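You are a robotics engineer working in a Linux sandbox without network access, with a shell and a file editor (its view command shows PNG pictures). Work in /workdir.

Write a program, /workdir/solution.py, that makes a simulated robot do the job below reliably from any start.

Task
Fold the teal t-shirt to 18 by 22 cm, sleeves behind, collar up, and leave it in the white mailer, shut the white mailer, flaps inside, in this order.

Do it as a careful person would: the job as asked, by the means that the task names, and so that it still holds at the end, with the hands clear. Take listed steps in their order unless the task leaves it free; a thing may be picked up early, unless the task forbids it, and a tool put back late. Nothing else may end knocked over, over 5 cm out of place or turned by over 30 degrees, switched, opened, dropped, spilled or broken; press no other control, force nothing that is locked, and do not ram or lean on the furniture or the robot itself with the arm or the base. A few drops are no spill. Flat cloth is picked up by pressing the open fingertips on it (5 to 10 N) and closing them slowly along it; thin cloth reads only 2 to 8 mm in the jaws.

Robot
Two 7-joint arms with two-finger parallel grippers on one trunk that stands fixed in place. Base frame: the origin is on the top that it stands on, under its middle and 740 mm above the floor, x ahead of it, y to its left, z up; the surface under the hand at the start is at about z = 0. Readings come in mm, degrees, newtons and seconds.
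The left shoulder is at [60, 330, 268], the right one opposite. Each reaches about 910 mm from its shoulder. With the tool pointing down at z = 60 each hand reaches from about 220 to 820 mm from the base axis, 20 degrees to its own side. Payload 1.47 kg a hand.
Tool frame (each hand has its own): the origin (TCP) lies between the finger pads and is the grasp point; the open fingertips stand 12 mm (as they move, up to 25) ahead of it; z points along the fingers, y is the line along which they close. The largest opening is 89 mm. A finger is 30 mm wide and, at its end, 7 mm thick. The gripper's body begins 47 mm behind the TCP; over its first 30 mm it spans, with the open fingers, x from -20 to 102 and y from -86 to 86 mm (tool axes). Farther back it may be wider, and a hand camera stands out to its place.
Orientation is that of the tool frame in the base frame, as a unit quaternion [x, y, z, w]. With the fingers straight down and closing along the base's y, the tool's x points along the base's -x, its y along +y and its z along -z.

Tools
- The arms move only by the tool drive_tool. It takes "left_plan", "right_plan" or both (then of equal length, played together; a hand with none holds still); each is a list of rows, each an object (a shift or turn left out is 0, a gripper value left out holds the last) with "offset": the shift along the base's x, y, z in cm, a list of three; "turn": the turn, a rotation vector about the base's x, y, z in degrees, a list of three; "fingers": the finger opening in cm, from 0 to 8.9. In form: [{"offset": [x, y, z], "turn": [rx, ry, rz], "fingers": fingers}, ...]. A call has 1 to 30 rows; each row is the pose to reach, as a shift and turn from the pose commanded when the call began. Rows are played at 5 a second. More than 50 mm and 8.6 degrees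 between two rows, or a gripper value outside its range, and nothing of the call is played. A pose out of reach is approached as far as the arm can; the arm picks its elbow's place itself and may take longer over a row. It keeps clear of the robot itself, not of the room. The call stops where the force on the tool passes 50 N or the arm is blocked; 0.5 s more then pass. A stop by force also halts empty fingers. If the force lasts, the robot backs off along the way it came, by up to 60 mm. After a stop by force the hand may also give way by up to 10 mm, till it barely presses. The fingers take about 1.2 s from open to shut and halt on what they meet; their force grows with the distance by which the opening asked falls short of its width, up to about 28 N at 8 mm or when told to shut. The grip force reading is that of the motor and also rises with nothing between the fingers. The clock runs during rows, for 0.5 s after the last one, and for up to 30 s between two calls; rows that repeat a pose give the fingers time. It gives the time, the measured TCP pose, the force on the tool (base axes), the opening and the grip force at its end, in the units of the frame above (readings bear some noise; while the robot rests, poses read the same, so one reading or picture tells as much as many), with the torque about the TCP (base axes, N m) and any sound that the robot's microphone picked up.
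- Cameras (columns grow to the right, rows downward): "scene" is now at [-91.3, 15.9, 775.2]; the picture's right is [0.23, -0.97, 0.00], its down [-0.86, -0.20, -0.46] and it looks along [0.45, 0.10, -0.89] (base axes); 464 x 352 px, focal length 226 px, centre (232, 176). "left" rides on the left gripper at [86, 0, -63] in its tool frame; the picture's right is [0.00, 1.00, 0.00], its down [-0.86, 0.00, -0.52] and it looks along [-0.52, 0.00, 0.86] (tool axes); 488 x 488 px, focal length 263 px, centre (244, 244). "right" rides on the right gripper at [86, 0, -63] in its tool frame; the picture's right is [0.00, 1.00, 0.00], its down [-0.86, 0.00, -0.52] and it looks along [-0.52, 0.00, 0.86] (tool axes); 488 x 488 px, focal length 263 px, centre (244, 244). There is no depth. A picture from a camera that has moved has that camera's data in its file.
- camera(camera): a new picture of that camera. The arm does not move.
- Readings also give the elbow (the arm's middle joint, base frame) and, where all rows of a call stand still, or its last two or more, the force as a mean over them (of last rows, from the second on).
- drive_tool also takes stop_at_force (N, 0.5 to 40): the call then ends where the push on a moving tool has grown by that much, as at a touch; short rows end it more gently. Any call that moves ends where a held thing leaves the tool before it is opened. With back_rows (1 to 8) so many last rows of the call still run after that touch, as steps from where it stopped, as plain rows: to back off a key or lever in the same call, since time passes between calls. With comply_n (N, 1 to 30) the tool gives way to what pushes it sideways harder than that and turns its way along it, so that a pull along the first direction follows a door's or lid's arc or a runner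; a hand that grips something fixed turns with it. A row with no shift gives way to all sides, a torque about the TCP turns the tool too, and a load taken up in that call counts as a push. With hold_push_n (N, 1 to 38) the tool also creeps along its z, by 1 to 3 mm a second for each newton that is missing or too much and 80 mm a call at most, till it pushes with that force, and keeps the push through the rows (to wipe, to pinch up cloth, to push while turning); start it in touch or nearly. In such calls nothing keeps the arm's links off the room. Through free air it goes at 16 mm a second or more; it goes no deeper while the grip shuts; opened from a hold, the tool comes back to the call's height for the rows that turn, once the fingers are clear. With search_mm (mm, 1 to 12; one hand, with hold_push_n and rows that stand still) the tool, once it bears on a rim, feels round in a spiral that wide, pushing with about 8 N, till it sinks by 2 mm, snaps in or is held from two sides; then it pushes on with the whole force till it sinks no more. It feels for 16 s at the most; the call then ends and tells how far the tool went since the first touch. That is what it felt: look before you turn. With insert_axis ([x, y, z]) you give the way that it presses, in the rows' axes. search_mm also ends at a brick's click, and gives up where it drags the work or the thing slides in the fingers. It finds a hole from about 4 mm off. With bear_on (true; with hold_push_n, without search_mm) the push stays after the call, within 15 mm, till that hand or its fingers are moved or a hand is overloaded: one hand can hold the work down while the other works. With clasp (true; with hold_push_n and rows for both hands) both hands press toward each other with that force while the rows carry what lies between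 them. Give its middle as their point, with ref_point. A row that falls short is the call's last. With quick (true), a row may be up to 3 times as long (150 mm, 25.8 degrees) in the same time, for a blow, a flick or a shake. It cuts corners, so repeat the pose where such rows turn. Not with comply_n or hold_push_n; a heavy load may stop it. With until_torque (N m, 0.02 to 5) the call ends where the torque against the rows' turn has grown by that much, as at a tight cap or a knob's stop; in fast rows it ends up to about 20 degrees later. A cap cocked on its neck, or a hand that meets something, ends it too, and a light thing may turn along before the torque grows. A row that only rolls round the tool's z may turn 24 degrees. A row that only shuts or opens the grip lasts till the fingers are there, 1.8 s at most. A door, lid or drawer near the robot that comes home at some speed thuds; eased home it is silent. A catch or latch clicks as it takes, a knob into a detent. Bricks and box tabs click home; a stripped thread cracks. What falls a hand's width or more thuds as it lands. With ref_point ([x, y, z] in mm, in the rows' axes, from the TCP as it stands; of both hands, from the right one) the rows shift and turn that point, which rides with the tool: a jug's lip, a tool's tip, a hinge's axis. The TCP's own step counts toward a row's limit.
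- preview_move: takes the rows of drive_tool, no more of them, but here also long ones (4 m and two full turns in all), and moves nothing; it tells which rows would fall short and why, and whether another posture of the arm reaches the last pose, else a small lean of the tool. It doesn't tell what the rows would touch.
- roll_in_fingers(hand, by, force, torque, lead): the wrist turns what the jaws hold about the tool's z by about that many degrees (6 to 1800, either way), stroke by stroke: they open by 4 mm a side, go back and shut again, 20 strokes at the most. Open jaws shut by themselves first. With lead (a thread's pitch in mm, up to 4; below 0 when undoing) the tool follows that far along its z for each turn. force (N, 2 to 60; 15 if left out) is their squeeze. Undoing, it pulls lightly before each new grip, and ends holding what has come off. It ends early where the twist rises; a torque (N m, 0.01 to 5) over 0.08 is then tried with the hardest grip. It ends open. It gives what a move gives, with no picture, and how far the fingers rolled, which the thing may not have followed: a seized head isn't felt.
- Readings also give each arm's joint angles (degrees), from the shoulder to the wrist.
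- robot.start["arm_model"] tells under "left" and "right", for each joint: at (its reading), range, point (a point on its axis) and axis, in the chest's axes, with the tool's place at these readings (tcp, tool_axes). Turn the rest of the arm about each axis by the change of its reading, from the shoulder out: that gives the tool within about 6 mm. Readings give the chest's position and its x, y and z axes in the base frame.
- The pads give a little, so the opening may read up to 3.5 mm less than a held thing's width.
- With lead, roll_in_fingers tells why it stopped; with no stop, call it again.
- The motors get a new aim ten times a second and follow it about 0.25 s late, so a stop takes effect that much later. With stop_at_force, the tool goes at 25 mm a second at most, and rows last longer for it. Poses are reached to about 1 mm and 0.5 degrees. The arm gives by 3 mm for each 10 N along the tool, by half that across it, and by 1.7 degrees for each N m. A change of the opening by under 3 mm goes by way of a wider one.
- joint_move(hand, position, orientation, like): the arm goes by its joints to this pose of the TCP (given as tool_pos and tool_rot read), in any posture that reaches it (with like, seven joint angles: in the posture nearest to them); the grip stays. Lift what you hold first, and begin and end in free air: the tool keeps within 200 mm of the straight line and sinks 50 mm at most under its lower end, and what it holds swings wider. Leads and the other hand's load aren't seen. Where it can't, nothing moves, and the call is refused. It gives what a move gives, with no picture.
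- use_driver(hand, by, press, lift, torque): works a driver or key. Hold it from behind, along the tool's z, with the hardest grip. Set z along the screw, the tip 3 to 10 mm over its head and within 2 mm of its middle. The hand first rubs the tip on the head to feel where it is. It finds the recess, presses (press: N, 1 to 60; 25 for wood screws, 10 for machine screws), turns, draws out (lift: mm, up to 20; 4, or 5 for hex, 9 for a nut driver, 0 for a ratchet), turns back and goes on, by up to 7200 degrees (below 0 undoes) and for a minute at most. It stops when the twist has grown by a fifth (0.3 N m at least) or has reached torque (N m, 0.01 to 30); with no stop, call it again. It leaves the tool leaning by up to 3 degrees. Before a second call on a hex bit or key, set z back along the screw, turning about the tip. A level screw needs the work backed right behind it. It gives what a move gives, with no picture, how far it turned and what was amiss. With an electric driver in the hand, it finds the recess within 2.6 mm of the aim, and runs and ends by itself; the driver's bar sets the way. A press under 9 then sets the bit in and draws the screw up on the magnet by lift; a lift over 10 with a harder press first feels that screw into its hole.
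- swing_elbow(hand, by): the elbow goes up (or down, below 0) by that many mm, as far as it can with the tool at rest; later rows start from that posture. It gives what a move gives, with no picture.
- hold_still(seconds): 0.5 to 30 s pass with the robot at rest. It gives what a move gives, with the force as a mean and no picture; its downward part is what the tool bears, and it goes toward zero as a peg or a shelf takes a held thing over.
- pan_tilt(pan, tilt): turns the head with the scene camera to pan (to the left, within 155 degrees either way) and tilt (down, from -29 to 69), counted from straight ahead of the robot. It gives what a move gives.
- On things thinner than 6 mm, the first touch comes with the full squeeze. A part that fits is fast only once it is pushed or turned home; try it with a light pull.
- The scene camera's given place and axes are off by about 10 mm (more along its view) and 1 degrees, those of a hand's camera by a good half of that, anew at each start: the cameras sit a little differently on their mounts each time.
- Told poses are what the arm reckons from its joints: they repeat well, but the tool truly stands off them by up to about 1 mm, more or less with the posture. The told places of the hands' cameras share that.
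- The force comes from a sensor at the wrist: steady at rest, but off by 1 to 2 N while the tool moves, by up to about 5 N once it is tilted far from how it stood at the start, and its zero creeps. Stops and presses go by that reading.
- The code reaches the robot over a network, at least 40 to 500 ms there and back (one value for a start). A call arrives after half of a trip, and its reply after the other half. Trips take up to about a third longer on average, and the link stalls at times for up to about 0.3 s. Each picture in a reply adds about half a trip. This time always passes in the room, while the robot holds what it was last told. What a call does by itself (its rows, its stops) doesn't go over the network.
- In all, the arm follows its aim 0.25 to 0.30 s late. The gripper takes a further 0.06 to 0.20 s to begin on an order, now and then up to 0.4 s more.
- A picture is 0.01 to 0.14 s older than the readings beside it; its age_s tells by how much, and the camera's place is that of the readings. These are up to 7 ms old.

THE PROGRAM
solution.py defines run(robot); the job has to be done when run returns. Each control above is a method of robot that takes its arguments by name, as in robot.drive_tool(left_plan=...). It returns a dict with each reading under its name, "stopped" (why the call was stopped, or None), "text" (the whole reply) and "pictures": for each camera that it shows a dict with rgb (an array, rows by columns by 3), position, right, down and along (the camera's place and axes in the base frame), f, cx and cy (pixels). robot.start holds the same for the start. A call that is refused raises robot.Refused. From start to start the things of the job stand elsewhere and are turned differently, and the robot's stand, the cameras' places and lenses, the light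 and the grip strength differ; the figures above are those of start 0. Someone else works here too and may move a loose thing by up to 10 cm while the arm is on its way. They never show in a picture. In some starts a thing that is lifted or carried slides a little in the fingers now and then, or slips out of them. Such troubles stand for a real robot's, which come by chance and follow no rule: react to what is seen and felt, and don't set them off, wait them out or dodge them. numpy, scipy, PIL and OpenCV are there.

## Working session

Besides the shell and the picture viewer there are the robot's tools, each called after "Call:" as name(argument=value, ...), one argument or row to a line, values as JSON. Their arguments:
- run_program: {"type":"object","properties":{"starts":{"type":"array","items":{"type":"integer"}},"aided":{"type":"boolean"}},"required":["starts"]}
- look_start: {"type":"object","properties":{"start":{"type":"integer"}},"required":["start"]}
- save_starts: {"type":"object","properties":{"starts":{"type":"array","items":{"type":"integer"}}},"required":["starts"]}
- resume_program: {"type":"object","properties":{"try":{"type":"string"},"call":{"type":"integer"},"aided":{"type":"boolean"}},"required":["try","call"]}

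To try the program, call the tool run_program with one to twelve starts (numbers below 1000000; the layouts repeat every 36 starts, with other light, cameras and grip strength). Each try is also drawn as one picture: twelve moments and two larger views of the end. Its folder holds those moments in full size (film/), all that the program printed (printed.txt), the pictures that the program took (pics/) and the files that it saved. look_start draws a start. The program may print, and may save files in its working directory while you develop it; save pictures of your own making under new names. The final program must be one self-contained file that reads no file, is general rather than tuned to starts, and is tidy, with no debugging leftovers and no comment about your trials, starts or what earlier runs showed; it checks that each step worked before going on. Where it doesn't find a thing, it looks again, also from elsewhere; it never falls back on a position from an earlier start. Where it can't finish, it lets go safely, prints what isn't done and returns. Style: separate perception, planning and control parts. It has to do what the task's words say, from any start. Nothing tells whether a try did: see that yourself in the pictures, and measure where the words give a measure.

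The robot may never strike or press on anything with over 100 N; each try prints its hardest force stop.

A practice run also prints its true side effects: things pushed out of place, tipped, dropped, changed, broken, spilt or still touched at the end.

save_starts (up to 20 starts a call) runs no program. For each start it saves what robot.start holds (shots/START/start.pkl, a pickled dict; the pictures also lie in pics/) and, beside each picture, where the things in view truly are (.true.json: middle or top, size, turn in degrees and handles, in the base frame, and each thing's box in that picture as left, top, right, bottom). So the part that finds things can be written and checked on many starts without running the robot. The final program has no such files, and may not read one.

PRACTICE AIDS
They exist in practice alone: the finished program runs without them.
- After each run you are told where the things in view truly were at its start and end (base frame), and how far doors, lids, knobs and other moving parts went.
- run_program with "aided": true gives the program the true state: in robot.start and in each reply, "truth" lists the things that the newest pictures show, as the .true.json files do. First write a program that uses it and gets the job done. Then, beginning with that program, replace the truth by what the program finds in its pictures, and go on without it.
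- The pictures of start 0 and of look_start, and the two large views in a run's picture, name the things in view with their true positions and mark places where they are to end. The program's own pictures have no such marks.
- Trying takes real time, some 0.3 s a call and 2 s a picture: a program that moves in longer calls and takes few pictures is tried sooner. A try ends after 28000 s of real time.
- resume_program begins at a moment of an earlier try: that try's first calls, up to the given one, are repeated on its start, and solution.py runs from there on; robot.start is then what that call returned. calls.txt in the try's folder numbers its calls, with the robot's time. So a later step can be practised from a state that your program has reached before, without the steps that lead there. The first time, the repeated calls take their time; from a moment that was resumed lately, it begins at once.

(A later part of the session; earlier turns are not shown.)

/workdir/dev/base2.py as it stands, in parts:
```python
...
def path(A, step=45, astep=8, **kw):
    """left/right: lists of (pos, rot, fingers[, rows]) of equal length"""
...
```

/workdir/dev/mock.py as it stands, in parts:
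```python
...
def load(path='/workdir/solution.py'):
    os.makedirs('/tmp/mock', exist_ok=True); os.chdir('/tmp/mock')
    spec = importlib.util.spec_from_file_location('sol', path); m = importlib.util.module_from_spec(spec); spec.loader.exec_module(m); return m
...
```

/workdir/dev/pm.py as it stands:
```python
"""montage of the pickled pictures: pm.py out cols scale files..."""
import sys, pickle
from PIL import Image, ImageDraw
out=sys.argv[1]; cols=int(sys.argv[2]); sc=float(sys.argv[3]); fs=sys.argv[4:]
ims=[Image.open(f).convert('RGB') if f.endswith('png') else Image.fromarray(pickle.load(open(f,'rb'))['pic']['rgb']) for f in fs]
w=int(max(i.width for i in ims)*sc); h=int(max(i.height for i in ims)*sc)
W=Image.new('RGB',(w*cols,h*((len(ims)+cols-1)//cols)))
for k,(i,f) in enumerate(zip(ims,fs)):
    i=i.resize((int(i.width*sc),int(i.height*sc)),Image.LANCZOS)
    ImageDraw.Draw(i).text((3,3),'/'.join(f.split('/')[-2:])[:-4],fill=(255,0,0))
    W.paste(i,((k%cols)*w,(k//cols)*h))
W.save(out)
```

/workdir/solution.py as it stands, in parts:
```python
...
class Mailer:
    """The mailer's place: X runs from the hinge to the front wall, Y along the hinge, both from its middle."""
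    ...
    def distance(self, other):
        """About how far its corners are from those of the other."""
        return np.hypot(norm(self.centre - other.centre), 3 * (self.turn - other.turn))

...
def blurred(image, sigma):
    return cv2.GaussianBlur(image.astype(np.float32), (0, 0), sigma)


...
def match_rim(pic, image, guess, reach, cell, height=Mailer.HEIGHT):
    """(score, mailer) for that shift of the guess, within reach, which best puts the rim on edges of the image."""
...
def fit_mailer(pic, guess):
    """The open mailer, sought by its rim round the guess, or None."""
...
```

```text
truly, at the end (base frame, mm): white mailer left wall top middle [357.0, 186.0, 60.0], turned to 90.3 degrees (shut 90.0, open 0.0); white mailer left outer wall middle [357.0, 182.0, 31.0], turned to 89.6 degrees (shut 90.0, open 0.0); white mailer left lid wing middle [363.0, 193.0, 34.0], turned to 88.3 degrees (shut 90.0, open 0.0); white mailer left inner wall middle [356.0, 189.0, 31.0], turned to 89.6 degrees (shut 90.0, open 0.0); white mailer lid middle [355.0, 326.0, 57.0], turned to 90.4 degrees (shut 90.0, open 0.0); white mailer tuck flap middle [460.0, 327.0, 29.0], turned to 103.3 degrees (shut 90.0, open 0.0); white mailer front wall middle [469.0, 327.0, 30.0], turned to 89.4 degrees (shut 90.0, open 0.0); white mailer back wall middle [242.0, 325.0, 31.0], turned to 91.1 degrees (shut 90.0, open 0.0); white mailer right wall top middle [354.0, 466.0, 60.0], turned to 89.6 degrees (shut 90.0, open 0.0); white mailer right lid wing middle [360.0, 458.0, 34.0], turned to 89.5 degrees (shut 90.0, open 0.0); white mailer right inner wall middle [354.0, 462.0, 31.0], turned to 89.7 degrees (shut 90.0, open 0.0); white mailer right outer wall middle [353.0, 469.0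, 31.0], turned to 89.5 degrees (shut 90.0, open 0.0)
truly, parts that move: white mailer right wall top turns from 90 (shut) to 0 (open) degrees: 89.6 at the start, 89.6 to 89.6 on the way, 89.6 at the end; white mailer tuck flap turns from 90 (shut) to 0 (open) degrees: 0 at the start, 0 to 172 on the way, 103.3 at the end; white mailer lid turns from 90 (shut) to 0 (open) degrees: -0 at the start, -0.7 to 90.4 on the way, 90.4 at the end; white mailer right inner wall turns from 90 (shut) to 0 (open) degrees: 89.7 at the start, 89.7 to 89.7 on the way, 89.7 at the end; white mailer right outer wall turns from 90 (shut) to 0 (open) degrees: 89.5 at the start, 89.5 to 89.5 on the way, 89.5 at the end; white mailer front wall turns from 90 (shut) to 0 (open) degrees: 90 at the start, 89.4 to 90 on the way, 89.4 at the end; white mailer back wall turns from 90 (shut) to 0 (open) degrees: 90 at the start, 89.9 to 91.1 on the way, 91.1 at the end; white mailer left wall top turns from 90 (shut) to 0 (open) degrees: 89.6 at the start, 89.6 to 90.3 on the way, 90.3 at the end
Folding anew, as the shirt measures 156 by 204 mm
The shirt lies in the shut mailer, folded to 169 by 215 mm.

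start 1000: the program ran to its end; ended at 512 s after 177 calls; force stops 0; side effects: none; picture: runs/030_start1000/film.png
truly, at the start (base frame, mm): white mailer inside top [316.0, 380.0, 3.0], turned 90.0 degrees; teal t-shirt middle [178.0, -54.0, 26.0], its own corners (two of the hem, then the upper outer ends) [[160.0, -46.0, 1.0], [194.0, -105.0, 1.0], [216.0, -141.0, 5.0], [112.0, 19.0, 1.0]], the middle of its top edge [178.0, -169.0, 1.0], 24% lying open; white mailer middle [320.0, 380.0, 2.0], turned 90.0 degrees; white mailer tuck flap middle [206.0, 380.0, 310.0], turned to 0.0 degrees (shut 90.0, open 0.0); white mailer right lid wing middle [206.0, 534.0, 180.0], turned to -0.0 degrees (shut 90.0, open 0.0); white mailer lid middle [206.0, 380.0, 172.0], turned to -0.0 degrees (shut 90.0, open 0.0); white mailer right wall top middle [320.0, 520.0, 60.0], turned to 89.6 degrees (shut 90.0, open 0.0); white mailer right inner wall middle [320.0, 516.0, 31.0], turned to 89.7 degrees (shut 90.0, open 0.0); white mailer right outer wall middle [320.0, 523.0, 31.0], turned to 89.5 degrees (shut 90.0, open 0.0); white mailer front wall middle [434.0, 380.0, 30.0], turned to 90.0 degrees (shut 90.0, open 0.0); white mailer left lid wing middle [206.0, 226.0, 180.0], turned to -0.0 degrees (shut 90.0, open 0.0); white mailer back wall middle [206.0, 380.0, 31.0], turned to 90.0 degrees (shut 90.0, open 0.0); white mailer left wall top middle [320.0, 240.0, 60.0], turned to 89.6 degrees (shut 90.0, open 0.0); pencil tin middle [345.0, 710.0, 8.0], turned 86.0 degrees; white mailer left outer wall middle [320.0, 236.0, 31.0], turned to 89.5 degrees (shut 90.0, open 0.0); cable box middle [265.0, 710.0, 9.0], turned 90.0 degrees
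truly, at the end (base frame, mm): white mailer left wall top middle [357.0, 200.0, 60.0], turned to 90.0 degrees (shut 90.0, open 0.0); white mailer left outer wall middle [358.0, 197.0, 31.0], turned to 89.5 degrees (shut 90.0, open 0.0); white mailer left lid wing middle [364.0, 208.0, 34.0], turned to 88.6 degrees (shut 90.0, open 0.0); white mailer left inner wall middle [357.0, 204.0, 31.0], turned to 89.6 degrees (shut 90.0, open 0.0); white mailer lid middle [355.0, 340.0, 57.0], turned to 90.4 degrees (shut 90.0, open 0.0); white mailer tuck flap middle [460.0, 342.0, 29.0], turned to 103.3 degrees (shut 90.0, open 0.0); white mailer front wall middle [470.0, 342.0, 30.0], turned to 89.5 degrees (shut 90.0, open 0.0); white mailer back wall middle [242.0, 339.0, 31.0], turned to 91.1 degrees (shut 90.0, open 0.0); white mailer right wall top middle [353.0, 481.0, 60.0], turned to 89.6 degrees (shut 90.0, open 0.0); white mailer right lid wing middle [360.0, 472.0, 34.0], turned to 90.4 degrees (shut 90.0, open 0.0); white mailer right inner wall middle [353.0, 477.0, 31.0], turned to 89.7 degrees (shut 90.0, open 0.0); white mailer right outer wall middle [353.0, 484.0, 31.0], turned to 89.5 degrees (shut 90.0, open 0.0)
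truly, parts that move: white mailer tuck flap turns from 90 (shut) to 0 (open) degrees: 0 at the start, 0 to 172 on the way, 103.3 at the end; white mailer right lid wing turns from 90 (shut) to 0 (open) degrees: -0 at the start, -0.2 to 172 on the way, 90.4 at the end; white mailer lid turns from 90 (shut) to 0 (open) degrees: -0 at the start, -0.6 to 90.4 on the way, 90.4 at the end; white mailer right wall top turns from 90 (shut) to 0 (open) degrees: 89.6 at the start, 89.6 to 89.6 on the way, 89.6 at the end; white mailer right inner wall turns from 90 (shut) to 0 (open) degrees: 89.7 at the start, 89.7 to 89.7 on the way, 89.7 at the end; white mailer right outer wall turns from 90 (shut) to 0 (open) degrees: 89.5 at the start, 89.5 to 89.5 on the way, 89.5 at the end; white mailer front wall turns from 90 (shut) to 0 (open) degrees: 90 at the start, 89.5 to 90 on the way, 89.5 at the end; white mailer left lid wing turns from 90 (shut) to 0 (open) degrees: -0 at the start, -0.5 to 95.2 on the way, 88.6 at the end
The shirt lies in the shut mailer, folded to 166 by 216 mm.

start 54321: the program ran to its end; ended at 862 s after 296 calls; force stops 0; side effects: none; picture: runs/030_start54321/film.png
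truly, at the start (base frame, mm): white mailer inside top [316.0, 380.0, 3.0], turned 90.0 degrees; teal t-shirt middle [178.0, -54.0, 26.0], its own corners (two of the hem, then the upper outer ends) [[160.0, -46.0, 1.0], [194.0, -105.0, 1.0], [216.0, -141.0, 5.0], [112.0, 19.0, 1.0]], the middle of its top edge [178.0, -169.0, 1.0], 24% lying open; white mailer middle [320.0, 380.0, 2.0], turned 90.0 degrees; white mailer tuck flap middle [206.0, 380.0, 310.0], turned to 0.0 degrees (shut 90.0, open 0.0); white mailer lid middle [206.0, 380.0, 172.0], turned to -0.0 degrees (shut 90.0, open 0.0); white mailer right wall top middle [320.0, 520.0, 60.0], turned to 89.6 degrees (shut 90.0, open 0.0); white mailer left lid wing middle [206.0, 226.0, 180.0], turned to -0.0 degrees (shut 90.0, open 0.0); white mailer right inner wall middle [320.0, 516.0, 31.0], turned to 89.7 degrees (shut 90.0, open 0.0); white mailer right outer wall middle [320.0, 523.0, 31.0], turned to 89.5 degrees (shut 90.0, open 0.0); white mailer left wall top middle [320.0, 240.0, 60.0], turned to 89.6 degrees (shut 90.0, open 0.0); white mailer front wall middle [434.0, 380.0, 30.0], turned to 90.0 degrees (shut 90.0, open 0.0); white mailer left outer wall middle [320.0, 236.0, 31.0], turned to 89.5 degrees (shut 90.0, open 0.0); white mailer left inner wall middle [320.0, 244.0, 31.0], turned to 89.7 degrees (shut 90.0, open 0.0); white mailer back wall middle [206.0, 380.0, 31.0], turned to 90.0 degrees (shut 90.0, open 0.0); pencil tin middle [345.0, 710.0, 8.0], turned 86.0 degrees; cable box middle [265.0, 710.0, 9.0], turned 90.0 degrees
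truly, at the end (base frame, mm): white mailer left wall top middle [357.0, 196.0, 60.0], turned to 90.2 degrees (shut 90.0, open 0.0); white mailer left outer wall middle [357.0, 193.0, 31.0], turned to 89.6 degrees (shut 90.0, open 0.0); white mailer left lid wing middle [364.0, 204.0, 34.0], turned to 88.4 degrees (shut 90.0, open 0.0); white mailer left inner wall middle [357.0, 200.0, 31.0], turned to 89.6 degrees (shut 90.0, open 0.0); white mailer lid middle [353.0, 336.0, 57.0], turned to 90.4 degrees (shut 90.0, open 0.0); white mailer tuck flap middle [459.0, 338.0, 29.0], turned to 103.3 degrees (shut 90.0, open 0.0); white mailer front wall middle [468.0, 339.0, 30.0], turned to 89.4 degrees (shut 90.0, open 0.0); white mailer back wall middle [241.0, 334.0, 31.0], turned to 91.1 degrees (shut 90.0, open 0.0); white mailer right wall top middle [351.0, 476.0, 60.0], turned to 89.6 degrees (shut 90.0, open 0.0); white mailer right lid wing middle [358.0, 468.0, 34.0], turned to 90.2 degrees (shut 90.0, open 0.0); white mailer right inner wall middle [351.0, 472.0, 31.0], turned to 89.7 degrees (shut 90.0, open 0.0); white mailer right outer wall middle [351.0, 480.0, 31.0], turned to 89.5 degrees (shut 90.0, open 0.0)
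truly, parts that move: white mailer tuck flap turns from 90 (shut) to 0 (open) degrees: 0 at the start, 0 to 172 on the way, 103.3 at the end; white mailer lid turns from 90 (shut) to 0 (open) degrees: -0 at the start, -0.5 to 90.4 on the way, 90.4 at the end; white mailer right wall top turns from 90 (shut) to 0 (open) degrees: 89.6 at the start, 89.6 to 89.6 on the way, 89.6 at the end; white mailer left lid wing turns from 90 (shut) to 0 (open) degrees: -0 at the start, -0.6 to 94.8 on the way, 88.4 at the end; white mailer right inner wall turns from 90 (shut) to 0 (open) degrees: 89.7 at the start, 89.7 to 89.7 on the way, 89.7 at the end; white mailer right outer wall turns from 90 (shut) to 0 (open) degrees: 89.5 at the start, 89.5 to 89.5 on the way, 89.5 at the end; white mailer left wall top turns from 90 (shut) to 0 (open) degrees: 89.6 at the start, 89.6 to 90.2 on the way, 90.2 at the end; white mailer front wall turns from 90 (shut) to 0 (open) degrees: 90 at the start, 89.4 to 90 on the way, 89.4 at the end
Folding anew, as the shirt would not lie flat
The shirt lies in the shut mailer, folded to 173 by 211 mm.

start 888888: the program ran to its end; ended at 173 s after 67 calls; force stops 0; side effects: return box flap is still touched; picture: runs/030_start888888/film.png
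truly, at the start (base frame, mm): white mailer inside top [316.0, 380.0, 3.0], turned 90.0 degrees; teal t-shirt middle [178.0, -54.0, 26.0], its own corners (two of the hem, then the upper outer ends) [[160.0, -46.0, 1.0], [194.0, -105.0, 1.0], [216.0, -141.0, 5.0], [112.0, 19.0, 1.0]], the middle of its top edge [178.0, -169.0, 1.0], 24% lying open; white mailer middle [320.0, 380.0, 2.0], turned 90.0 degrees; white mailer tuck flap middle [206.0, 380.0, 310.0], turned to 0.0 degrees (shut 90.0, open 0.0); white mailer lid middle [206.0, 380.0, 172.0], turned to -0.0 degrees (shut 90.0, open 0.0); white mailer left lid wing middle [206.0, 226.0, 180.0], turned to -0.0 degrees (shut 90.0, open 0.0); white mailer right wall top middle [320.0, 520.0, 60.0], turned to 89.6 degrees (shut 90.0, open 0.0); white mailer right inner wall middle [320.0, 516.0, 31.0], turned to 89.7 degrees (shut 90.0, open 0.0); white mailer right outer wall middle [320.0, 524.0, 31.0], turned to 89.5 degrees (shut 90.0, open 0.0); white mailer left wall top middle [320.0, 240.0, 60.0], turned to 89.6 degrees (shut 90.0, open 0.0); white mailer front wall middle [434.0, 380.0, 30.0], turned to 90.0 degrees (shut 90.0, open 0.0); white mailer left outer wall middle [320.0, 236.0, 31.0], turned to 89.5 degrees (shut 90.0, open 0.0); white mailer left inner wall middle [320.0, 244.0, 31.0], turned to 89.7 degrees (shut 90.0, open 0.0); white mailer left back ear middle [259.0, 240.0, 29.0], turned to 89.8 degrees (shut 90.0, open 0.0); white mailer back wall middle [206.0, 380.0, 31.0], turned to 90.0 degrees (shut 90.0, open 0.0); pencil tin middle [345.0, 710.0, 8.0], turned 86.0 degrees
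truly, at the end (base frame, mm): teal t-shirt middle [310.0, 34.0, 14.0], its own corners (two of the hem, then the upper outer ends) [[519.0, 50.0, -4.0], [493.0, -95.0, 6.0], [202.0, -111.0, 3.0], [292.0, 30.0, 1.0]], the middle of its top edge [186.0, 19.0, 2.0], 45% lying open; white mailer middle [276.0, 385.0, 2.0], turned 75.0 degrees; white mailer left lid wing middle [219.0, 240.0, 135.0], turned to 0.0 degrees (shut 90.0, open 0.0); white mailer tuck flap middle [314.0, 375.0, 213.0], turned to -110.3 degrees (shut 90.0, open 0.0); white mailer left wall top middle [240.0, 249.0, 60.0], turned to 89.5 degrees (shut 90.0, open 0.0); white mailer left outer wall middle [240.0, 246.0, 31.0], turned to 89.5 degrees (shut 90.0, open 0.0); white mailer front wall middle [386.0, 356.0, 30.0], turned to 89.8 degrees (shut 90.0, open 0.0)
truly, parts that move: white mailer tuck flap turns from 90 (shut) to 0 (open) degrees: 0 at the start, -140 to 0 on the way, -110.3 at the end; white mailer lid turns from 90 (shut) to 0 (open) degrees: -0 at the start, -0.4 to 48.6 on the way, 48.6 at the end; white mailer left lid wing turns from 90 (shut) to 0 (open) degrees: -0 at the start, -0 to -0 on the way, 0 at the end; white mailer right wall top turns from 90 (shut) to 0 (open) degrees: 89.6 at the start, 89.6 to 89.6 on the way, 89.6 at the end; white mailer right inner wall turns from 90 (shut) to 0 (open) degrees: 89.7 at the start, 89.7 to 89.7 on the way, 89.7 at the end; white mailer right outer wall turns from 90 (shut) to 0 (open) degrees: 89.5 at the start, 89.5 to 89.5 on the way, 89.5 at the end; white mailer left wall top turns from 90 (shut) to 0 (open) degrees: 89.6 at the start, 89.5 to 89.6 on the way, 89.5 at the end; white mailer front wall turns from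 90 (shut) to 0 (open) degrees: 90 at the start, 89.8 to 90 on the way, 89.8 at the end
Folding anew, as stopped in row 3 (left hand): the arm was blocked (upper arm on something outside); the commanded pose is now the measured one
Not done: fold the shirt, lay it in the mailer, shut the mailer (the mailer is not to be seen).
```

```bash
cd /workdir; for d in runs/030_*; do echo "$d: $(tr '\n' '|' < $d/printed.txt)"; done; python3 dev/final.py pics/m.png 4 runs/030_*
```

```text
runs/030_start1000: The shirt lies in the shut mailer, folded to 166 by 216 mm.|
runs/030_start17: The shirt lies in the shut mailer, folded to 174 by 219 mm.|
runs/030_start25: Folding anew, as the shirt measures 156 by 204 mm|The shirt lies in the shut mailer, folded to 169 by 215 mm.|
runs/030_start37: The shirt lies in the shut mailer, folded to 166 by 205 mm.|
runs/030_start40: Folding anew, as the shirt measures 154 by 205 mm|The shirt lies in the shut mailer, folded to 186 by 209 mm.|
runs/030_start43: The shirt lies in the shut mailer, folded to 191 by 211 mm.|
runs/030_start54321: Folding anew, as the shirt would not lie flat|The shirt lies in the shut mailer, folded to 173 by 211 mm.|
runs/030_start72: The shirt lies in the shut mailer, folded to 179 by 215 mm.|
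runs/030_start74: The shirt lies in the shut mailer, folded to 173 by 217 mm.|
runs/030_start75: Folding anew, as the place of the mailer is not clear|Not done: shut the mailer (the place of the mailer is not clear).|
runs/030_start888888: Folding anew, as stopped in row 3 (left hand): the arm was blocked (upper arm on something outside); the commanded pose is now the measured one|Not done: fold the shirt, lay it in the mailer, shut the mailer (the mailer is not to be seen).|
runs/030_start9: Folding anew, as the shirt measures 198 by 211 mm|Folding anew, as the shirt measures 203 by 236 mm|Not done: fold the shirt, lay it in the mailer, shut the mailer (stopped in row 5 (left hand): the arm was blocked (upper arm on something outside); the commanded pose is now the measured one).|
030_start1000 166 x 215 h88 [[166.0, 218.0], [165.0, 212.0]] filled 0.99
030_start17 174 x 221 h86 [[174.0, 219.0], [173.0, 222.0]] filled 0.95
030_start25 168 x 215 h90 [[168.0, 212.0], [168.0, 218.0]] filled 0.98
030_start37 165 x 205 h92 [[164.0, 206.0], [166.0, 204.0]] filled 0.98
030_start40 186 x 210 h89 [[186.0, 206.0], [185.0, 214.0]] filled 0.95
030_start43 191 x 211 h90 [[191.0, 207.0], [191.0, 216.0]] filled 0.96
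030_start54321 173 x 211 h89 [[174.0, 210.0], [173.0, 213.0]] filled 0.96
030_start72 178 x 216 h89 [[178.0, 215.0], [178.0, 216.0]] filled 0.97
030_start74 173 x 216 h82 [[171.0, 213.0], [174.0, 220.0]] filled 0.99
030_start75 177 x 220 h90 [[178.0, 224.0], [176.0, 216.0]] filled 0.97
runs/030_start888888 no view
030_start9 204 x 236 h88 [[203.0, 230.0], [204.0, 242.0]] filled 0.90
```

```bash
cd /workdir; tail -32 runs/030_start888888/calls.txt | tr '\n' ';'; echo; ls runs/030_start888888/pics | grep png | tr '\n' ' '; echo; tail -22 runs/030_start9/calls.txt | tr '\n' ';'; echo; ls runs/030_start9/pics | grep png | tail -12 | tr '\n' ' '; ls runs/030_start9/film
```

```text
36 95.8 s drive_tool;37 103.1 s drive_tool;38 105.7 s drive_tool;39 105.9 s camera;40 109.3 s drive_tool;41 112.2 s drive_tool;42 115.9 s drive_tool;43 118.9 s drive_tool;44 123.7 s drive_tool;45 126.0 s drive_tool;46 129.9 s drive_tool;47 132.0 s joint_move;48 132.2 s camera;49 137.3 s drive_tool;50 143.1 s drive_tool;51 147.2 s drive_tool;52 149.4 s drive_tool;53 149.7 s camera;54 154.8 s drive_tool;55 157.2 s drive_tool;56 159.5 s drive_tool;57 161.2 s drive_tool;58 162.5 s drive_tool;59 164.4 s drive_tool;60 164.6 s camera;61 166.4 s drive_tool;62 166.6 s camera;63 168.4 s drive_tool;64 168.6 s camera;65 170.4 s drive_tool;66 170.6 s camera;67 173.2 s drive_tool;
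000_left.png 000_right.png 000_scene.png 007_left.png 009_left.png 010_right.png 016_right.png 021_left.png 023_right.png 031_right.png 043_right.png 045_right.png 055_right.png 068_right.png 074_scene.png 082_left.png 084_left.png 087_left.png 089_left.png 
204 528.3 s camera;205 530.9 s drive_tool;206 531.0 s camera;207 532.3 s camera;208 534.8 s drive_tool;209 536.7 s drive_tool;210 538.8 s drive_tool;211 538.9 s camera;212 540.6 s drive_tool;213 543.5 s drive_tool;214 545.0 s drive_tool;215 545.1 s camera;216 550.0 s drive_tool;217 552.6 s joint_move;218 552.7 s camera;219 560.1 s drive_tool;220 562.9 s drive_tool;221 565.0 s drive_tool;222 567.6 s drive_tool;223 569.8 s drive_tool;224 571.4 s drive_tool;225 573.8 s drive_tool;
220_left.png 222_right.png 227_left.png 234_left.png 236_left.png 238_left.png 246_left.png 248_left.png 249_right.png 253_right.png 257_left.png 260_right.png 00_0s.png
01_23s.png
02_50s.png
03_86s.png
04_106s.png
05_139s.png
06_184s.png
07_232s.png
08_293s.png
09_374s.png
10_471s.png
11_574s.png
```

View /workdir/runs/030_start888888/film.png

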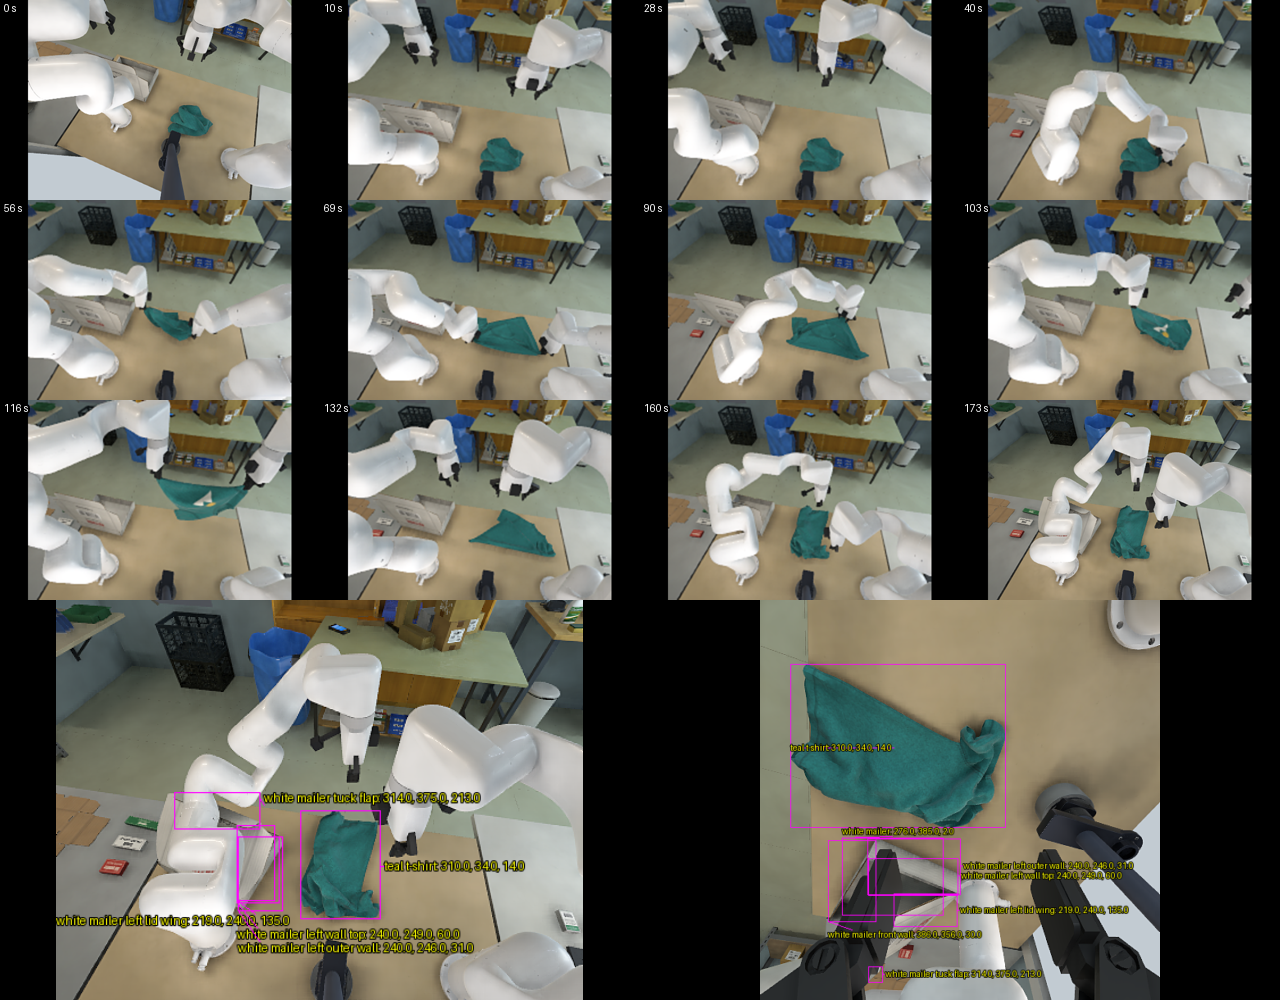

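View /workdir/runs/030_start9/film.png

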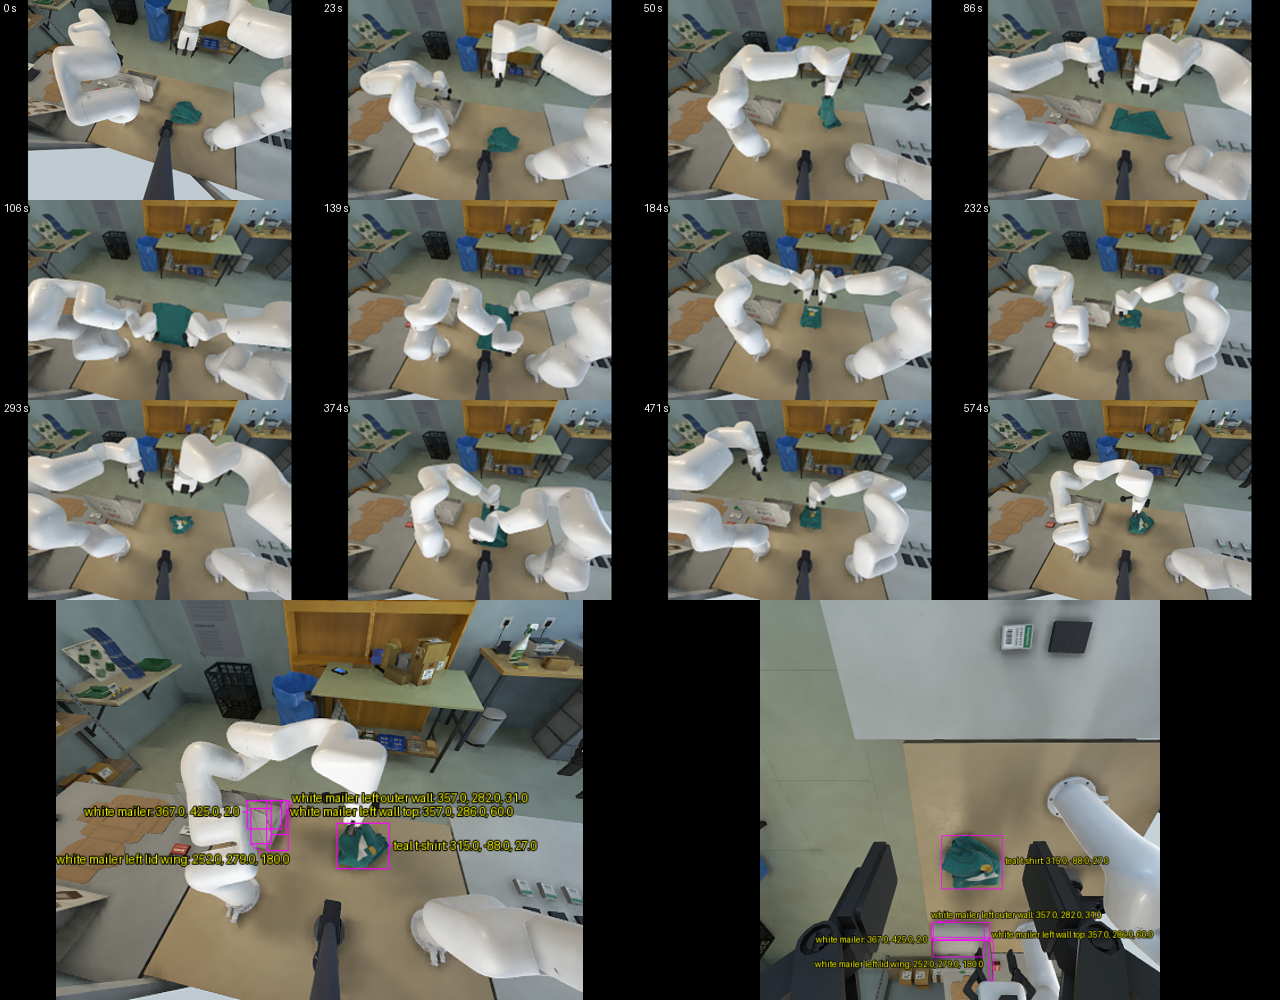

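```bash
cd /workdir; cat dev/mock.py; cat runs/030_start888888/pics/082_left.json
```

```text
"""dry run of solution.py against a fake robot: checks row limits and reach; pictures are those of the start"""
import sys, pickle, os, numpy as np, importlib.util
from scipy.spatial.transform import Rotation as Rot
sys.path.insert(0, '/workdir/dev')
from kin import Kin
QUEUE = {}
class Refused(Exception): pass
NAMES = 'tip railA railB cam g1 g2 j7 house link5 f1 f2 elbow upper'.split()
def body(K, h, q):
    P, R, pts = K.fk(q); ax = K.jac(q)[2][3:].T; W, E, S = pts[5], pts[3], pts[1]
    o = ax[5] * (1 if h == 'left' else -1)
    g = P + np.array([[0, 0, 0], [10, -55, -70], [10, 55, -70], [75, 0, -70], [0, 0, -120], [0, 0, -180], [0, 0, -247]]) @ R.T
    return np.array([*g, W - 18 * o, W + 40 * o + .2 * (E - W), W + .45 * (E - W), W + .7 * (E - W), E, (E + S) / 2]), np.array([20, 33, 33, 33, 42, 42, 42, 42, 42, 60, 70, 65, 65])
def gaps(K, q, box):
    B = {h: body(K[h], h, q[h]) for h in K}; out = {}
    D = np.linalg.norm(B['left'][0][:, None] - B['right'][0], axis=-1) - B['left'][1][:, None] - B['right'][1]
    i, j = np.unravel_index(D.argmin(), D.shape); out['arms'] = D.min(), NAMES[i] + '/' + NAMES[j]
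    out['pole'] = min((np.linalg.norm(c[:2]) - r - 25, h + ' ' + n) for h in B for c, r, n in zip(*B[h], NAMES))
    out['lid'] = 999, ''
    if box is not None:
        a = np.radians(box[2] - 90); X = np.array([np.cos(a), np.sin(a), 0]); Y = np.array([-X[1], X[0], 0]); c0 = np.array([box[0], box[1], 0]) - 114 * X
        def d(c): 
            v = c - c0; return min(np.linalg.norm([v @ X, max(abs(v @ Y) - w, 0), max(v[2] - z, 0)]) for w, z in ((180, 284), (125, 336)))
        out['lid'] = min((d(c) - r, h + ' ' + n) for h in B for c, r, n in zip(*B[h], NAMES))
    return out
class Mock:
    box = None
    def preview_move(s, **k): return {'text': ''}
    Refused = Refused
    def __init__(s, k):
        s.start = pickle.load(open('/workdir/shots/%d/start.pkl' % k, 'rb')); s.r = {k: v for k, v in s.start.items() if k != 'pictures'}
        s.K = {h: Kin(s.start, h) for h in ('left', 'right')}; s.q = {h: np.array(s.start[h + '_joint angles']) for h in s.K}; s.r['text'] = ''; s.r['stopped'] = None
        import json, glob
        s.truth = sum([(lambda d: d if isinstance(d, list) else d['things'])(json.load(open(f))) for f in glob.glob('/workdir/shots/%d/pics/*.true.json' % k)], [])
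    def setpose(s, h, p, R, what):
        q, e = s.K[h].ik(p, R, s.q[h], w=(1, .05, 1, .05, .05, .05, .05)) if what == 'jm' else s.K[h].track(p, R, s.q[h]); s.q[h] = q; s.r[h + '_joint angles'] = list(q); s.r[h + '_elbow'] = list(s.K[h].fk(q)[2][3])
        el = s.K[h].fk(q)[2][3]
        if e > 3 or el[0] < -75: s.bad.append('%s %s %s err%.0f elbow%s q%s' % (what, h, p.round(), e, el.round(), q.round()))
        s.r[h + '_tool_pos'] = list(p); s.r[h + '_tool_rot'] = list(R.as_quat())
    def drive_tool(s, quick=False, **kw):
        s.bad = []; n = 0; hist = {h: [s.q[h]] * 30 for h in s.K}
        for h in s.K:
            plan = kw.get(h + '_plan')
            if not plan: continue
            p0 = np.array(s.r[h + '_tool_pos']); R0 = Rot.from_quat(s.r[h + '_tool_rot']); pp, RR = p0, R0; n = len(plan)
            for i, row in enumerate(plan):
                p = p0 + np.array(row['offset']) * 10; R = Rot.from_rotvec(row['turn'], degrees=True) * R0
                assert np.linalg.norm(p - pp) <= (150 if quick else 50) and np.degrees((R * RR.inv()).magnitude()) <= (25.8 if quick else 8.6)
                pp, RR = p, R
                s.setpose(h, p, R, 't%.0f' % s.r['time_s'])
                hist[h][i] = s.q[h]
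                if 'fingers' in row: s.r[h + '_opening'] = max(row['fingers'] * 10, 4)
        G = [gaps(s.K, {h: hist[h][i] for h in s.K}, s.box) for i in range(n)]
        for key, lim in (('arms', 35), ('pole', 15), ('lid', 15)):
            i = int(np.argmin([g[key][0] for g in G]))
            if G[i][key][0] < lim: print('t%.0f row %d/%d %s gap %.0f' % (s.r['time_s'], i, n, key, G[i][key][0]), G[i][key][1], *[s.K[h].fk(hist[h][i])[0].round() for h in s.K])
        for b in s.bad[:1] + s.bad[1:][-1:]: print(b)
        s.r['time_s'] += n * 0.2 + 0.7
        return dict(s.r)
    def joint_move(s, hand, position, orientation, like):
        s.bad = []; s.q[hand] = np.array(like, float); s.setpose(hand, np.array(position), Rot.from_quat(orientation), 'jm'); s.r['time_s'] += 3.5
        print('jm', hand, s.q[hand].round(), s.bad); return dict(s.r)
    def pan_tilt(s, **k): return dict(s.r)
    def hold_still(s, seconds): s.r['time_s'] += seconds; return dict(s.r)
    def camera(s, camera):
        if QUEUE.get(camera):
            q = QUEUE[camera]; f = q.pop(0) if len(q) > 1 else q[0]
            return {'pictures': {camera: pickle.load(open(f, 'rb'))['pic']}, 'truth': s.truth}
        return {'pictures': {camera: s.start['pictures']['scene']}, 'truth': s.truth}
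def load(path='/workdir/solution.py'):
    os.makedirs('/tmp/mock', exist_ok=True); os.chdir('/tmp/mock')
    spec = importlib.util.spec_from_file_location('sol', path); m = importlib.util.module_from_spec(spec); spec.loader.exec_module(m); return m
if __name__ == '__main__':
    for f in sys.argv[2:]: QUEUE.setdefault(os.path.basename(f).split('_')[1], []).append(os.path.abspath(f))
    m = load(); r = Mock(int(sys.argv[1].split(':')[0])); m.MOCK = r
    if ':' in sys.argv[1]:
        _, run, t = sys.argv[1].split(':'); rec = min(pickle.load(open('/workdir/runs/%s/rec.pkl' % run, 'rb')), key=lambda x: abs(x['time_s'] - float(t)))
        rec['stopped'] = None; r.r.update(rec); r.start = {**r.start, **rec}; r.q = {h: np.array(rec[h + '_joint angles']) for h in r.K}
    m.run(r); print('time', r.r['time_s'])
{"position": [450.0, 108.3, 310.1], "right": [0.9853, 0.1704, 0.0112], "down": [0.1376, -0.8313, 0.5384], "along": [0.1011, -0.529, -0.8426], "f": 262.6, "cx": 244.0, "cy": 244.0, "age_s": 0.025}
```

```bash
cd /workdir; cat > dev/pics.py <<'E'
import glob,json,numpy as np
from PIL import Image
def pic(f):
    j=json.load(open(f[:-4]+'.json')); p={k:(np.array(v,float) if isinstance(v,list) else v) for k,v in j.items()}; p['rgb']=np.array(Image.open(f).convert('RGB')); p['file']=f; return p
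def pics(run,cam='*'): return [f for f in sorted(glob.glob('%s/pics/*_%s.png'%(run,cam))) if not f.split('/')[-1].startswith('000')]
E
python3 - <<'E'
import sys; sys.path[:0]=['/workdir','/workdir/dev']
from solution import *; from pics import *
for f in pics('runs/030_start75','left'):
    p=pic(f); m=fit_mailer(p,Mailer(355,335,0)); print(f[-12:],p['position'].round(),p['along'].round(2),m and (m.centre.round(),m.turn))
E
```

```text
007_left.png [526. 380. 463.] [-0.52  0.   -0.86] (array([376., 339.]), np.float64(1.0))
009_left.png [443. 466. 443.] [ 0.01 -0.52 -0.86] (array([362., 335.]), np.float64(1.0))
020_left.png [444. 569. 444.] [-0.05 -0.51 -0.86] (array([361., 450.]), np.float64(-5.0))
117_left.png [442. 570. 443.] [-0.05 -0.52 -0.85] (array([361., 450.]), np.float64(-4.5))
127_left.png [425. 451. 444.] [-0.   -0.52 -0.86] (array([352., 324.]), np.float64(0.5))
129_left.png [422. 199. 443.] [ 0.    0.52 -0.85] (array([359., 321.]), np.float64(0.0))
131_left.png [428. 448. 442.] [ 0.   -0.52 -0.85] (array([352., 324.]), np.float64(0.5))
138_left.png [428. 448. 442.] [ 0.   -0.52 -0.85] (array([351., 324.]), np.float64(0.0))
146_left.png [421. 197. 443.] [ 0.    0.52 -0.85] (array([374., 264.]), np.float64(0.5))
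148_left.png [445. 138. 442.] [-0.    0.52 -0.85] (array([359., 336.]), np.float64(0.5))
150_left.png [430. 210. 443.] [-0.01  0.52 -0.85] (array([378., 274.]), np.float64(0.5))
152_left.png [450. 147. 443.] [-0.    0.52 -0.85] (array([359., 336.]), np.float64(0.5))
154_left.png [428. 462. 442.] [ 0.   -0.52 -0.85] (array([351., 330.]), np.float64(0.5))
163_left.png [420. 457. 442.] [ 0.   -0.52 -0.85] (array([352., 329.]), np.float64(0.5))
165_left.png [421. 455. 442.] [ 0.   -0.52 -0.85] (array([352., 329.]), np.float64(1.0))
175_left.png [445. 569. 443.] [-0.04 -0.52 -0.86] (array([362., 449.]), np.float64(-4.5))
231_left.png [440. 570. 444.] [-0.04 -0.51 -0.86] (array([362., 449.]), np.float64(-4.5))
241_left.png [424. 452. 444.] [ 0.   -0.51 -0.86] (array([351., 324.]), np.float64(0.0))
243_left.png [420. 199. 444.] [ 0.01  0.51 -0.86] (array([359., 322.]), np.float64(-0.5))
245_left.png [428. 448. 443.] [ 0.   -0.51 -0.86] (array([351., 324.]), np.float64(0.0))
252_left.png [428. 448. 443.] [ 0.   -0.51 -0.86] (array([351., 324.]), np.float64(0.0))
258_left.png [420. 199. 444.] [-0.    0.51 -0.86] (array([358., 326.]), np.float64(0.0))
260_left.png [428. 452. 443.] [ 0.   -0.51 -0.86] (array([351., 330.]), np.float64(0.0))
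262_left.png [421. 457. 444.] [ 0.   -0.51 -0.86] (array([351., 330.]), np.float64(0.5))
265_left.png [422. 205. 444.] [ 0.    0.52 -0.86] (array([377., 269.]), np.float64(0.0))
267_left.png [446. 143. 444.] [ 0.    0.52 -0.86] (array([359., 336.]), np.float64(0.5))
269_left.png [429. 212. 444.] [-0.    0.51 -0.86] (array([378., 273.]), np.float64(0.0))
271_left.png [448. 147. 443.] [ 0.    0.52 -0.86] (array([359., 335.]), np.float64(0.5))
```

```bash
cd /workdir; python3 dev/pm.py pics/m.png 4 0.95 runs/030_start75/pics/{258,260,265,267}_left.png
```

```text
(no output)
```

View /workdir/pics/m.png

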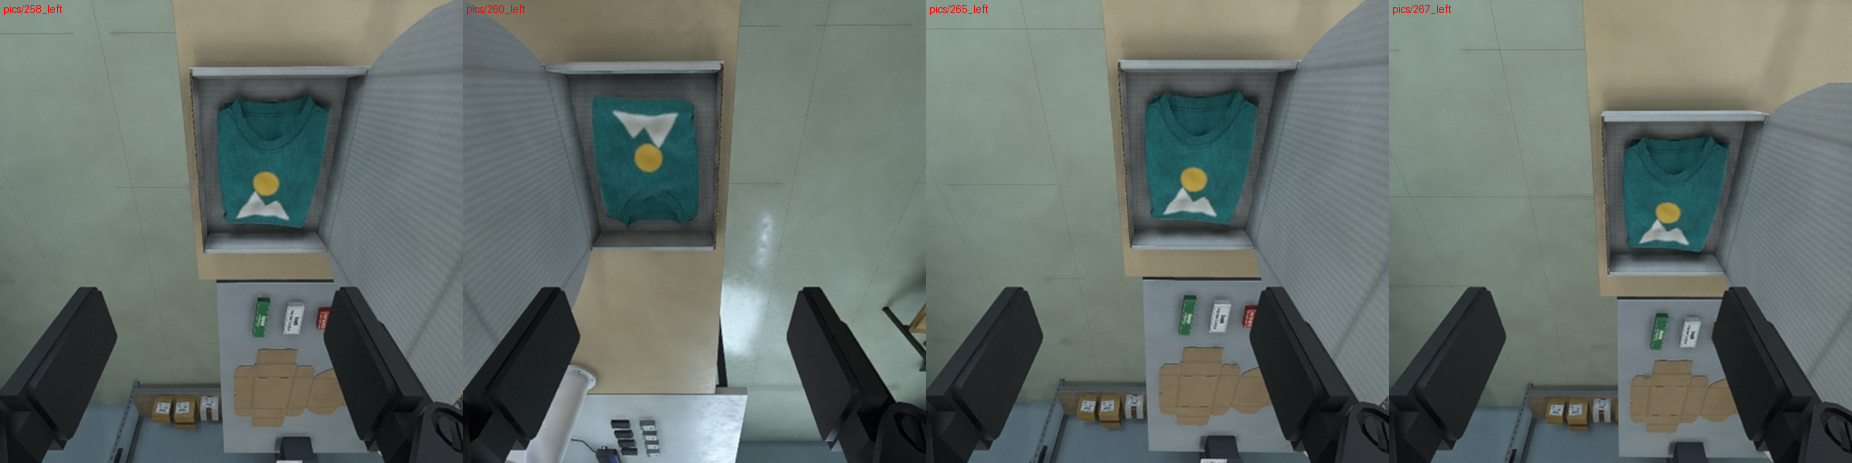

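```bash
cd /workdir; nproc; cat > dev/fm.py <<'E'
import sys; sys.path[:0]=['/workdir','/workdir/dev']
from solution import *; from pics import *
from multiprocessing import Pool
cv2.setNumThreads(1)
def best(f): return max(f,key=lambda x:x[0])
def one(f):
    p=pic(f)
    if abs(p['position'][2]-443)>5 or abs(p['along'][0])>.25: return
    side=-np.sign(p['along'][1]); g=Mailer(p['position'][0]-70,p['position'][1]-126*side,0)
    light=np.log(blurred(p['rgb'],.6)+8); image=np.dstack([light.mean(-1),2*(light[...,0]-light[...,2])])
    out=[]
    for reach in (168,24):
        s,r=best(match_rim(p,image,Mailer(*g.centre,t),reach,3) for t in np.arange(-12,13,1.5))
        fits=[(*match_rim(p,image,Mailer(*r.centre,r.turn+t),9,1.5,h),h) for t in np.arange(-1.5,1.6,.5) for h in range(48,79,3)]
        s2,m,h=best(fits); out.append((s,s2,m,h))
    return f,side,out
if __name__=='__main__':
    fs=[f for r in sys.argv[1:] for f in pics(r,'left')]
    for o in Pool(4).imap(one,fs):
        if o: print(o[0][9:].replace('pics/',''),int(o[1]),*['| %.2f %.2f %s h%d'%(s,s2,m.centre.round(),h) for s,s2,m,h in o[2][:1 if o[2][0][2].distance(o[2][1][2])<5 else 2]])
E
time python3 dev/fm.py runs/030_start75 | sed -n 5,40p
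```

```text
2
start75/129_left.png -1 | 0.65 0.76 [359. 322.] h69
start75/131_left.png 1 | 0.70 0.80 [351. 324.] h66
start75/138_left.png 1 | 0.70 0.81 [352. 324.] h66
start75/146_left.png -1 | 0.69 0.72 [374. 265.] h69 | 0.67 0.80 [358. 325.] h69
start75/148_left.png -1 | 0.68 0.73 [359. 334.] h60 | 0.51 0.59 [360. 290.] h63
start75/150_left.png -1 | 0.72 0.72 [378. 274.] h54 | 0.68 0.80 [359. 326.] h69
start75/152_left.png -1 | 0.68 0.73 [359. 335.] h60 | 0.56 0.61 [361. 305.] h48
start75/154_left.png 1 | 0.72 0.83 [351. 330.] h69
start75/163_left.png 1 | 0.69 0.81 [352. 329.] h69
start75/165_left.png 1 | 0.71 0.82 [352. 329.] h66
start75/175_left.png 1 | 0.68 0.81 [361. 449.] h66
start75/231_left.png 1 | 0.67 0.81 [362. 449.] h66
start75/241_left.png 1 | 0.70 0.81 [351. 324.] h66
start75/243_left.png -1 | 0.67 0.79 [358. 321.] h72
start75/245_left.png 1 | 0.71 0.82 [352. 324.] h66
start75/252_left.png 1 | 0.70 0.82 [351. 325.] h69
start75/258_left.png -1 | 0.69 0.70 [374. 264.] h72 | 0.68 0.80 [358. 326.] h69
start75/260_left.png 1 | 0.73 0.83 [351. 329.] h66
start75/262_left.png 1 | 0.72 0.82 [352. 330.] h66
start75/265_left.png -1 | 0.71 0.70 [376. 268.] h60 | 0.67 0.79 [358. 327.] h69
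start75/267_left.png -1 | 0.69 0.74 [359. 336.] h57 | 0.55 0.59 [359. 294.] h60
start75/269_left.png -1 | 0.72 0.70 [378. 273.] h51 | 0.68 0.79 [358. 326.] h69
start75/271_left.png -1 | 0.68 0.74 [359. 335.] h60 | 0.54 0.58 [359. 306.] h48
real	0m9.246s
user	0m17.846s
sys	0m0.212s
```

```bash
cd /workdir; cat > dev/fm.py <<'E'
import sys; sys.path[:0]=['/workdir','/workdir/dev']
from solution import *; from pics import *
import solution, pickle
from multiprocessing import Pool
cv2.setNumThreads(1)
def best(f): return max(f,key=lambda x:x[0])
def one(f):
    p=pic(f)
    if abs(p['position'][2]-453)>15: return
    side=-np.sign(p['along'][1]) if abs(p['along'][0])<.25 else 0; g=Mailer(p['position'][0]-(70 if side else 196),p['position'][1]-126*side,0)
    light=np.log(blurred(p['rgb'],.6)+8); image=np.dstack([light.mean(-1),2*(light[...,0]-light[...,2])])
    out=[]
    for H in (52,60,68,76):
        s,r=best(match_rim(p,image,Mailer(*g.centre,t),168,3,H) for t in np.arange(-30,31,1.5))
        fits=[(*match_rim(p,image,Mailer(*r.centre,r.turn+t),9,1.5,h),h) for t in np.arange(-1.5,1.6,.5) for h in range(48,79,3)]
        s2,m,h=best(fits); out.append((s,s2,m,h))
    return f,side,out
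if __name__=='__main__':
    P=Pool(2)
    for r in sys.argv[1:]:
        O=[o for o in P.map(one,pics(r,'left')) if o]; S=[]; W=[]; ch=0
        for f,side,out in O:
            b=max(out,key=lambda o:o[1]); S.append((b[1],b[3])); W+=[(round(b[1]-o[1],2),round(o[1],2),f[-12:-9]) for o in out if o[2].distance(b[2])>12]; ch+=out[1][2].distance(b[2])>4
        S=np.array(S); print(r[5:],len(O),'true %.2f..%.2f h%d..%d'%(S[:,0].min(),S[:,0].max(),S[:,1].min(),S[:,1].max()),'changed',ch,'false',[(float(a),float(b),c) for a,b,c in sorted(W)[:3]],flush=True)
E
time python3 dev/fm.py runs/030_* runs/025_*
```

```text
030_start1000 14 true 0.78..0.84 h66..69 changed 0 false [(0.07999999821186066, 0.7200000286102295, '181')]
030_start17 14 true 0.79..0.84 h63..66 changed 0 false [(0.11999999731779099, 0.7099999785423279, '123'), (0.11999999731779099, 0.7099999785423279, '130'), (0.14000000059604645, 0.6800000071525574, '106')]
030_start25 16 true 0.78..0.84 h57..57 changed 0 false [(0.10000000149011612, 0.6800000071525574, '007'), (0.10000000149011612, 0.7099999785423279, '241'), (0.10000000149011612, 0.7099999785423279, '241')]
030_start37 14 true 0.80..0.84 h57..60 changed 0 false [(0.07000000029802322, 0.7300000190734863, '007'), (0.07000000029802322, 0.7300000190734863, '007'), (0.07999999821186066, 0.7400000095367432, '009')]
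030_start40 16 true 0.79..0.85 h60..60 changed 0 false [(0.15000000596046448, 0.6899999976158142, '251'), (0.15000000596046448, 0.6899999976158142, '257'), (0.1599999964237213, 0.6899999976158142, '247')]
030_start43 14 true 0.81..0.85 h63..63 changed 1 false [(0.05999999865889549, 0.7900000214576721, '126'), (0.07000000029802322, 0.7699999809265137, '124'), (0.07999999821186066, 0.7699999809265137, '131')]
030_start54321 18 true 0.79..0.83 h66..72 changed 1 false [(0.0, 0.7900000214576721, '007'), (0.0, 0.7900000214576721, '007'), (0.0, 0.7900000214576721, '007')]
030_start72 14 true 0.78..0.84 h54..60 changed 0 false [(0.09000000357627869, 0.7099999785423279, '104'), (0.10000000149011612, 0.7099999785423279, '121'), (0.10000000149011612, 0.7099999785423279, '121')]
030_start74 14 true 0.81..0.85 h60..66 changed 0 false [(0.10000000149011612, 0.7200000286102295, '129'), (0.10999999940395355, 0.7099999785423279, '123'), (0.12999999523162842, 0.6800000071525574, '020')]
030_start75 28 true 0.77..0.83 h66..75 changed 9 false [(0.03999999910593033, 0.7300000190734863, '148'), (0.03999999910593033, 0.7300000190734863, '148'), (0.05000000074505806, 0.7400000095367432, '267')]
030_start888888 3 true 0.78..0.83 h72..75 changed 0 false []
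030_start9 25 true 0.81..0.85 h66..66 changed 0 false [(0.05000000074505806, 0.7900000214576721, '123'), (0.10999999940395355, 0.7200000286102295, '218'), (0.10999999940395355, 0.7300000190734863, '127')]
025_start123456 13 true 0.79..0.83 h69..72 changed 0 false [(0.009999999776482582, 0.8100000023841858, '153'), (0.019999999552965164, 0.7799999713897705, '139'), (0.019999999552965164, 0.7900000214576721, '132')]
025_start314159 13 true 0.77..0.82 h63..66 changed 0 false [(0.10000000149011612, 0.7200000286102295, '127'), (0.15000000596046448, 0.6399999856948853, '009'), (0.1599999964237213, 0.6100000143051147, '093')]
025_start36 13 true 0.80..0.84 h60..66 changed 1 false [(0.009999999776482582, 0.800000011920929, '007'), (0.009999999776482582, 0.800000011920929, '007'), (0.07999999821186066, 0.7300000190734863, '151')]
025_start38 13 true 0.81..0.83 h54..57 changed 0 false [(0.09000000357627869, 0.7300000190734863, '128'), (0.09000000357627869, 0.7300000190734863, '128'), (0.10999999940395355, 0.699999988079071, '106')]
025_start39 13 true 0.81..0.84 h69..72 changed 0 false []
025_start41 13 true 0.76..0.85 h57..78 changed 0 false [(0.07999999821186066, 0.7400000095367432, '139'), (0.07999999821186066, 0.7400000095367432, '139'), (0.07999999821186066, 0.7400000095367432, '159')]
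025_start500010 13 true 0.81..0.85 h63..66 changed 0 false [(0.10999999940395355, 0.7300000190734863, '128'), (0.12999999523162842, 0.6899999976158142, '020'), (0.12999999523162842, 0.7099999785423279, '124')]
025_start777777 14 true 0.77..0.82 h57..63 changed 0 false [(0.029999999329447746, 0.7599999904632568, '182'), (0.029999999329447746, 0.7699999809265137, '182'), (0.029999999329447746, 0.7699999809265137, '182')]
real	6m41.871s
user	12m4.915s
sys	0m0.894s
```

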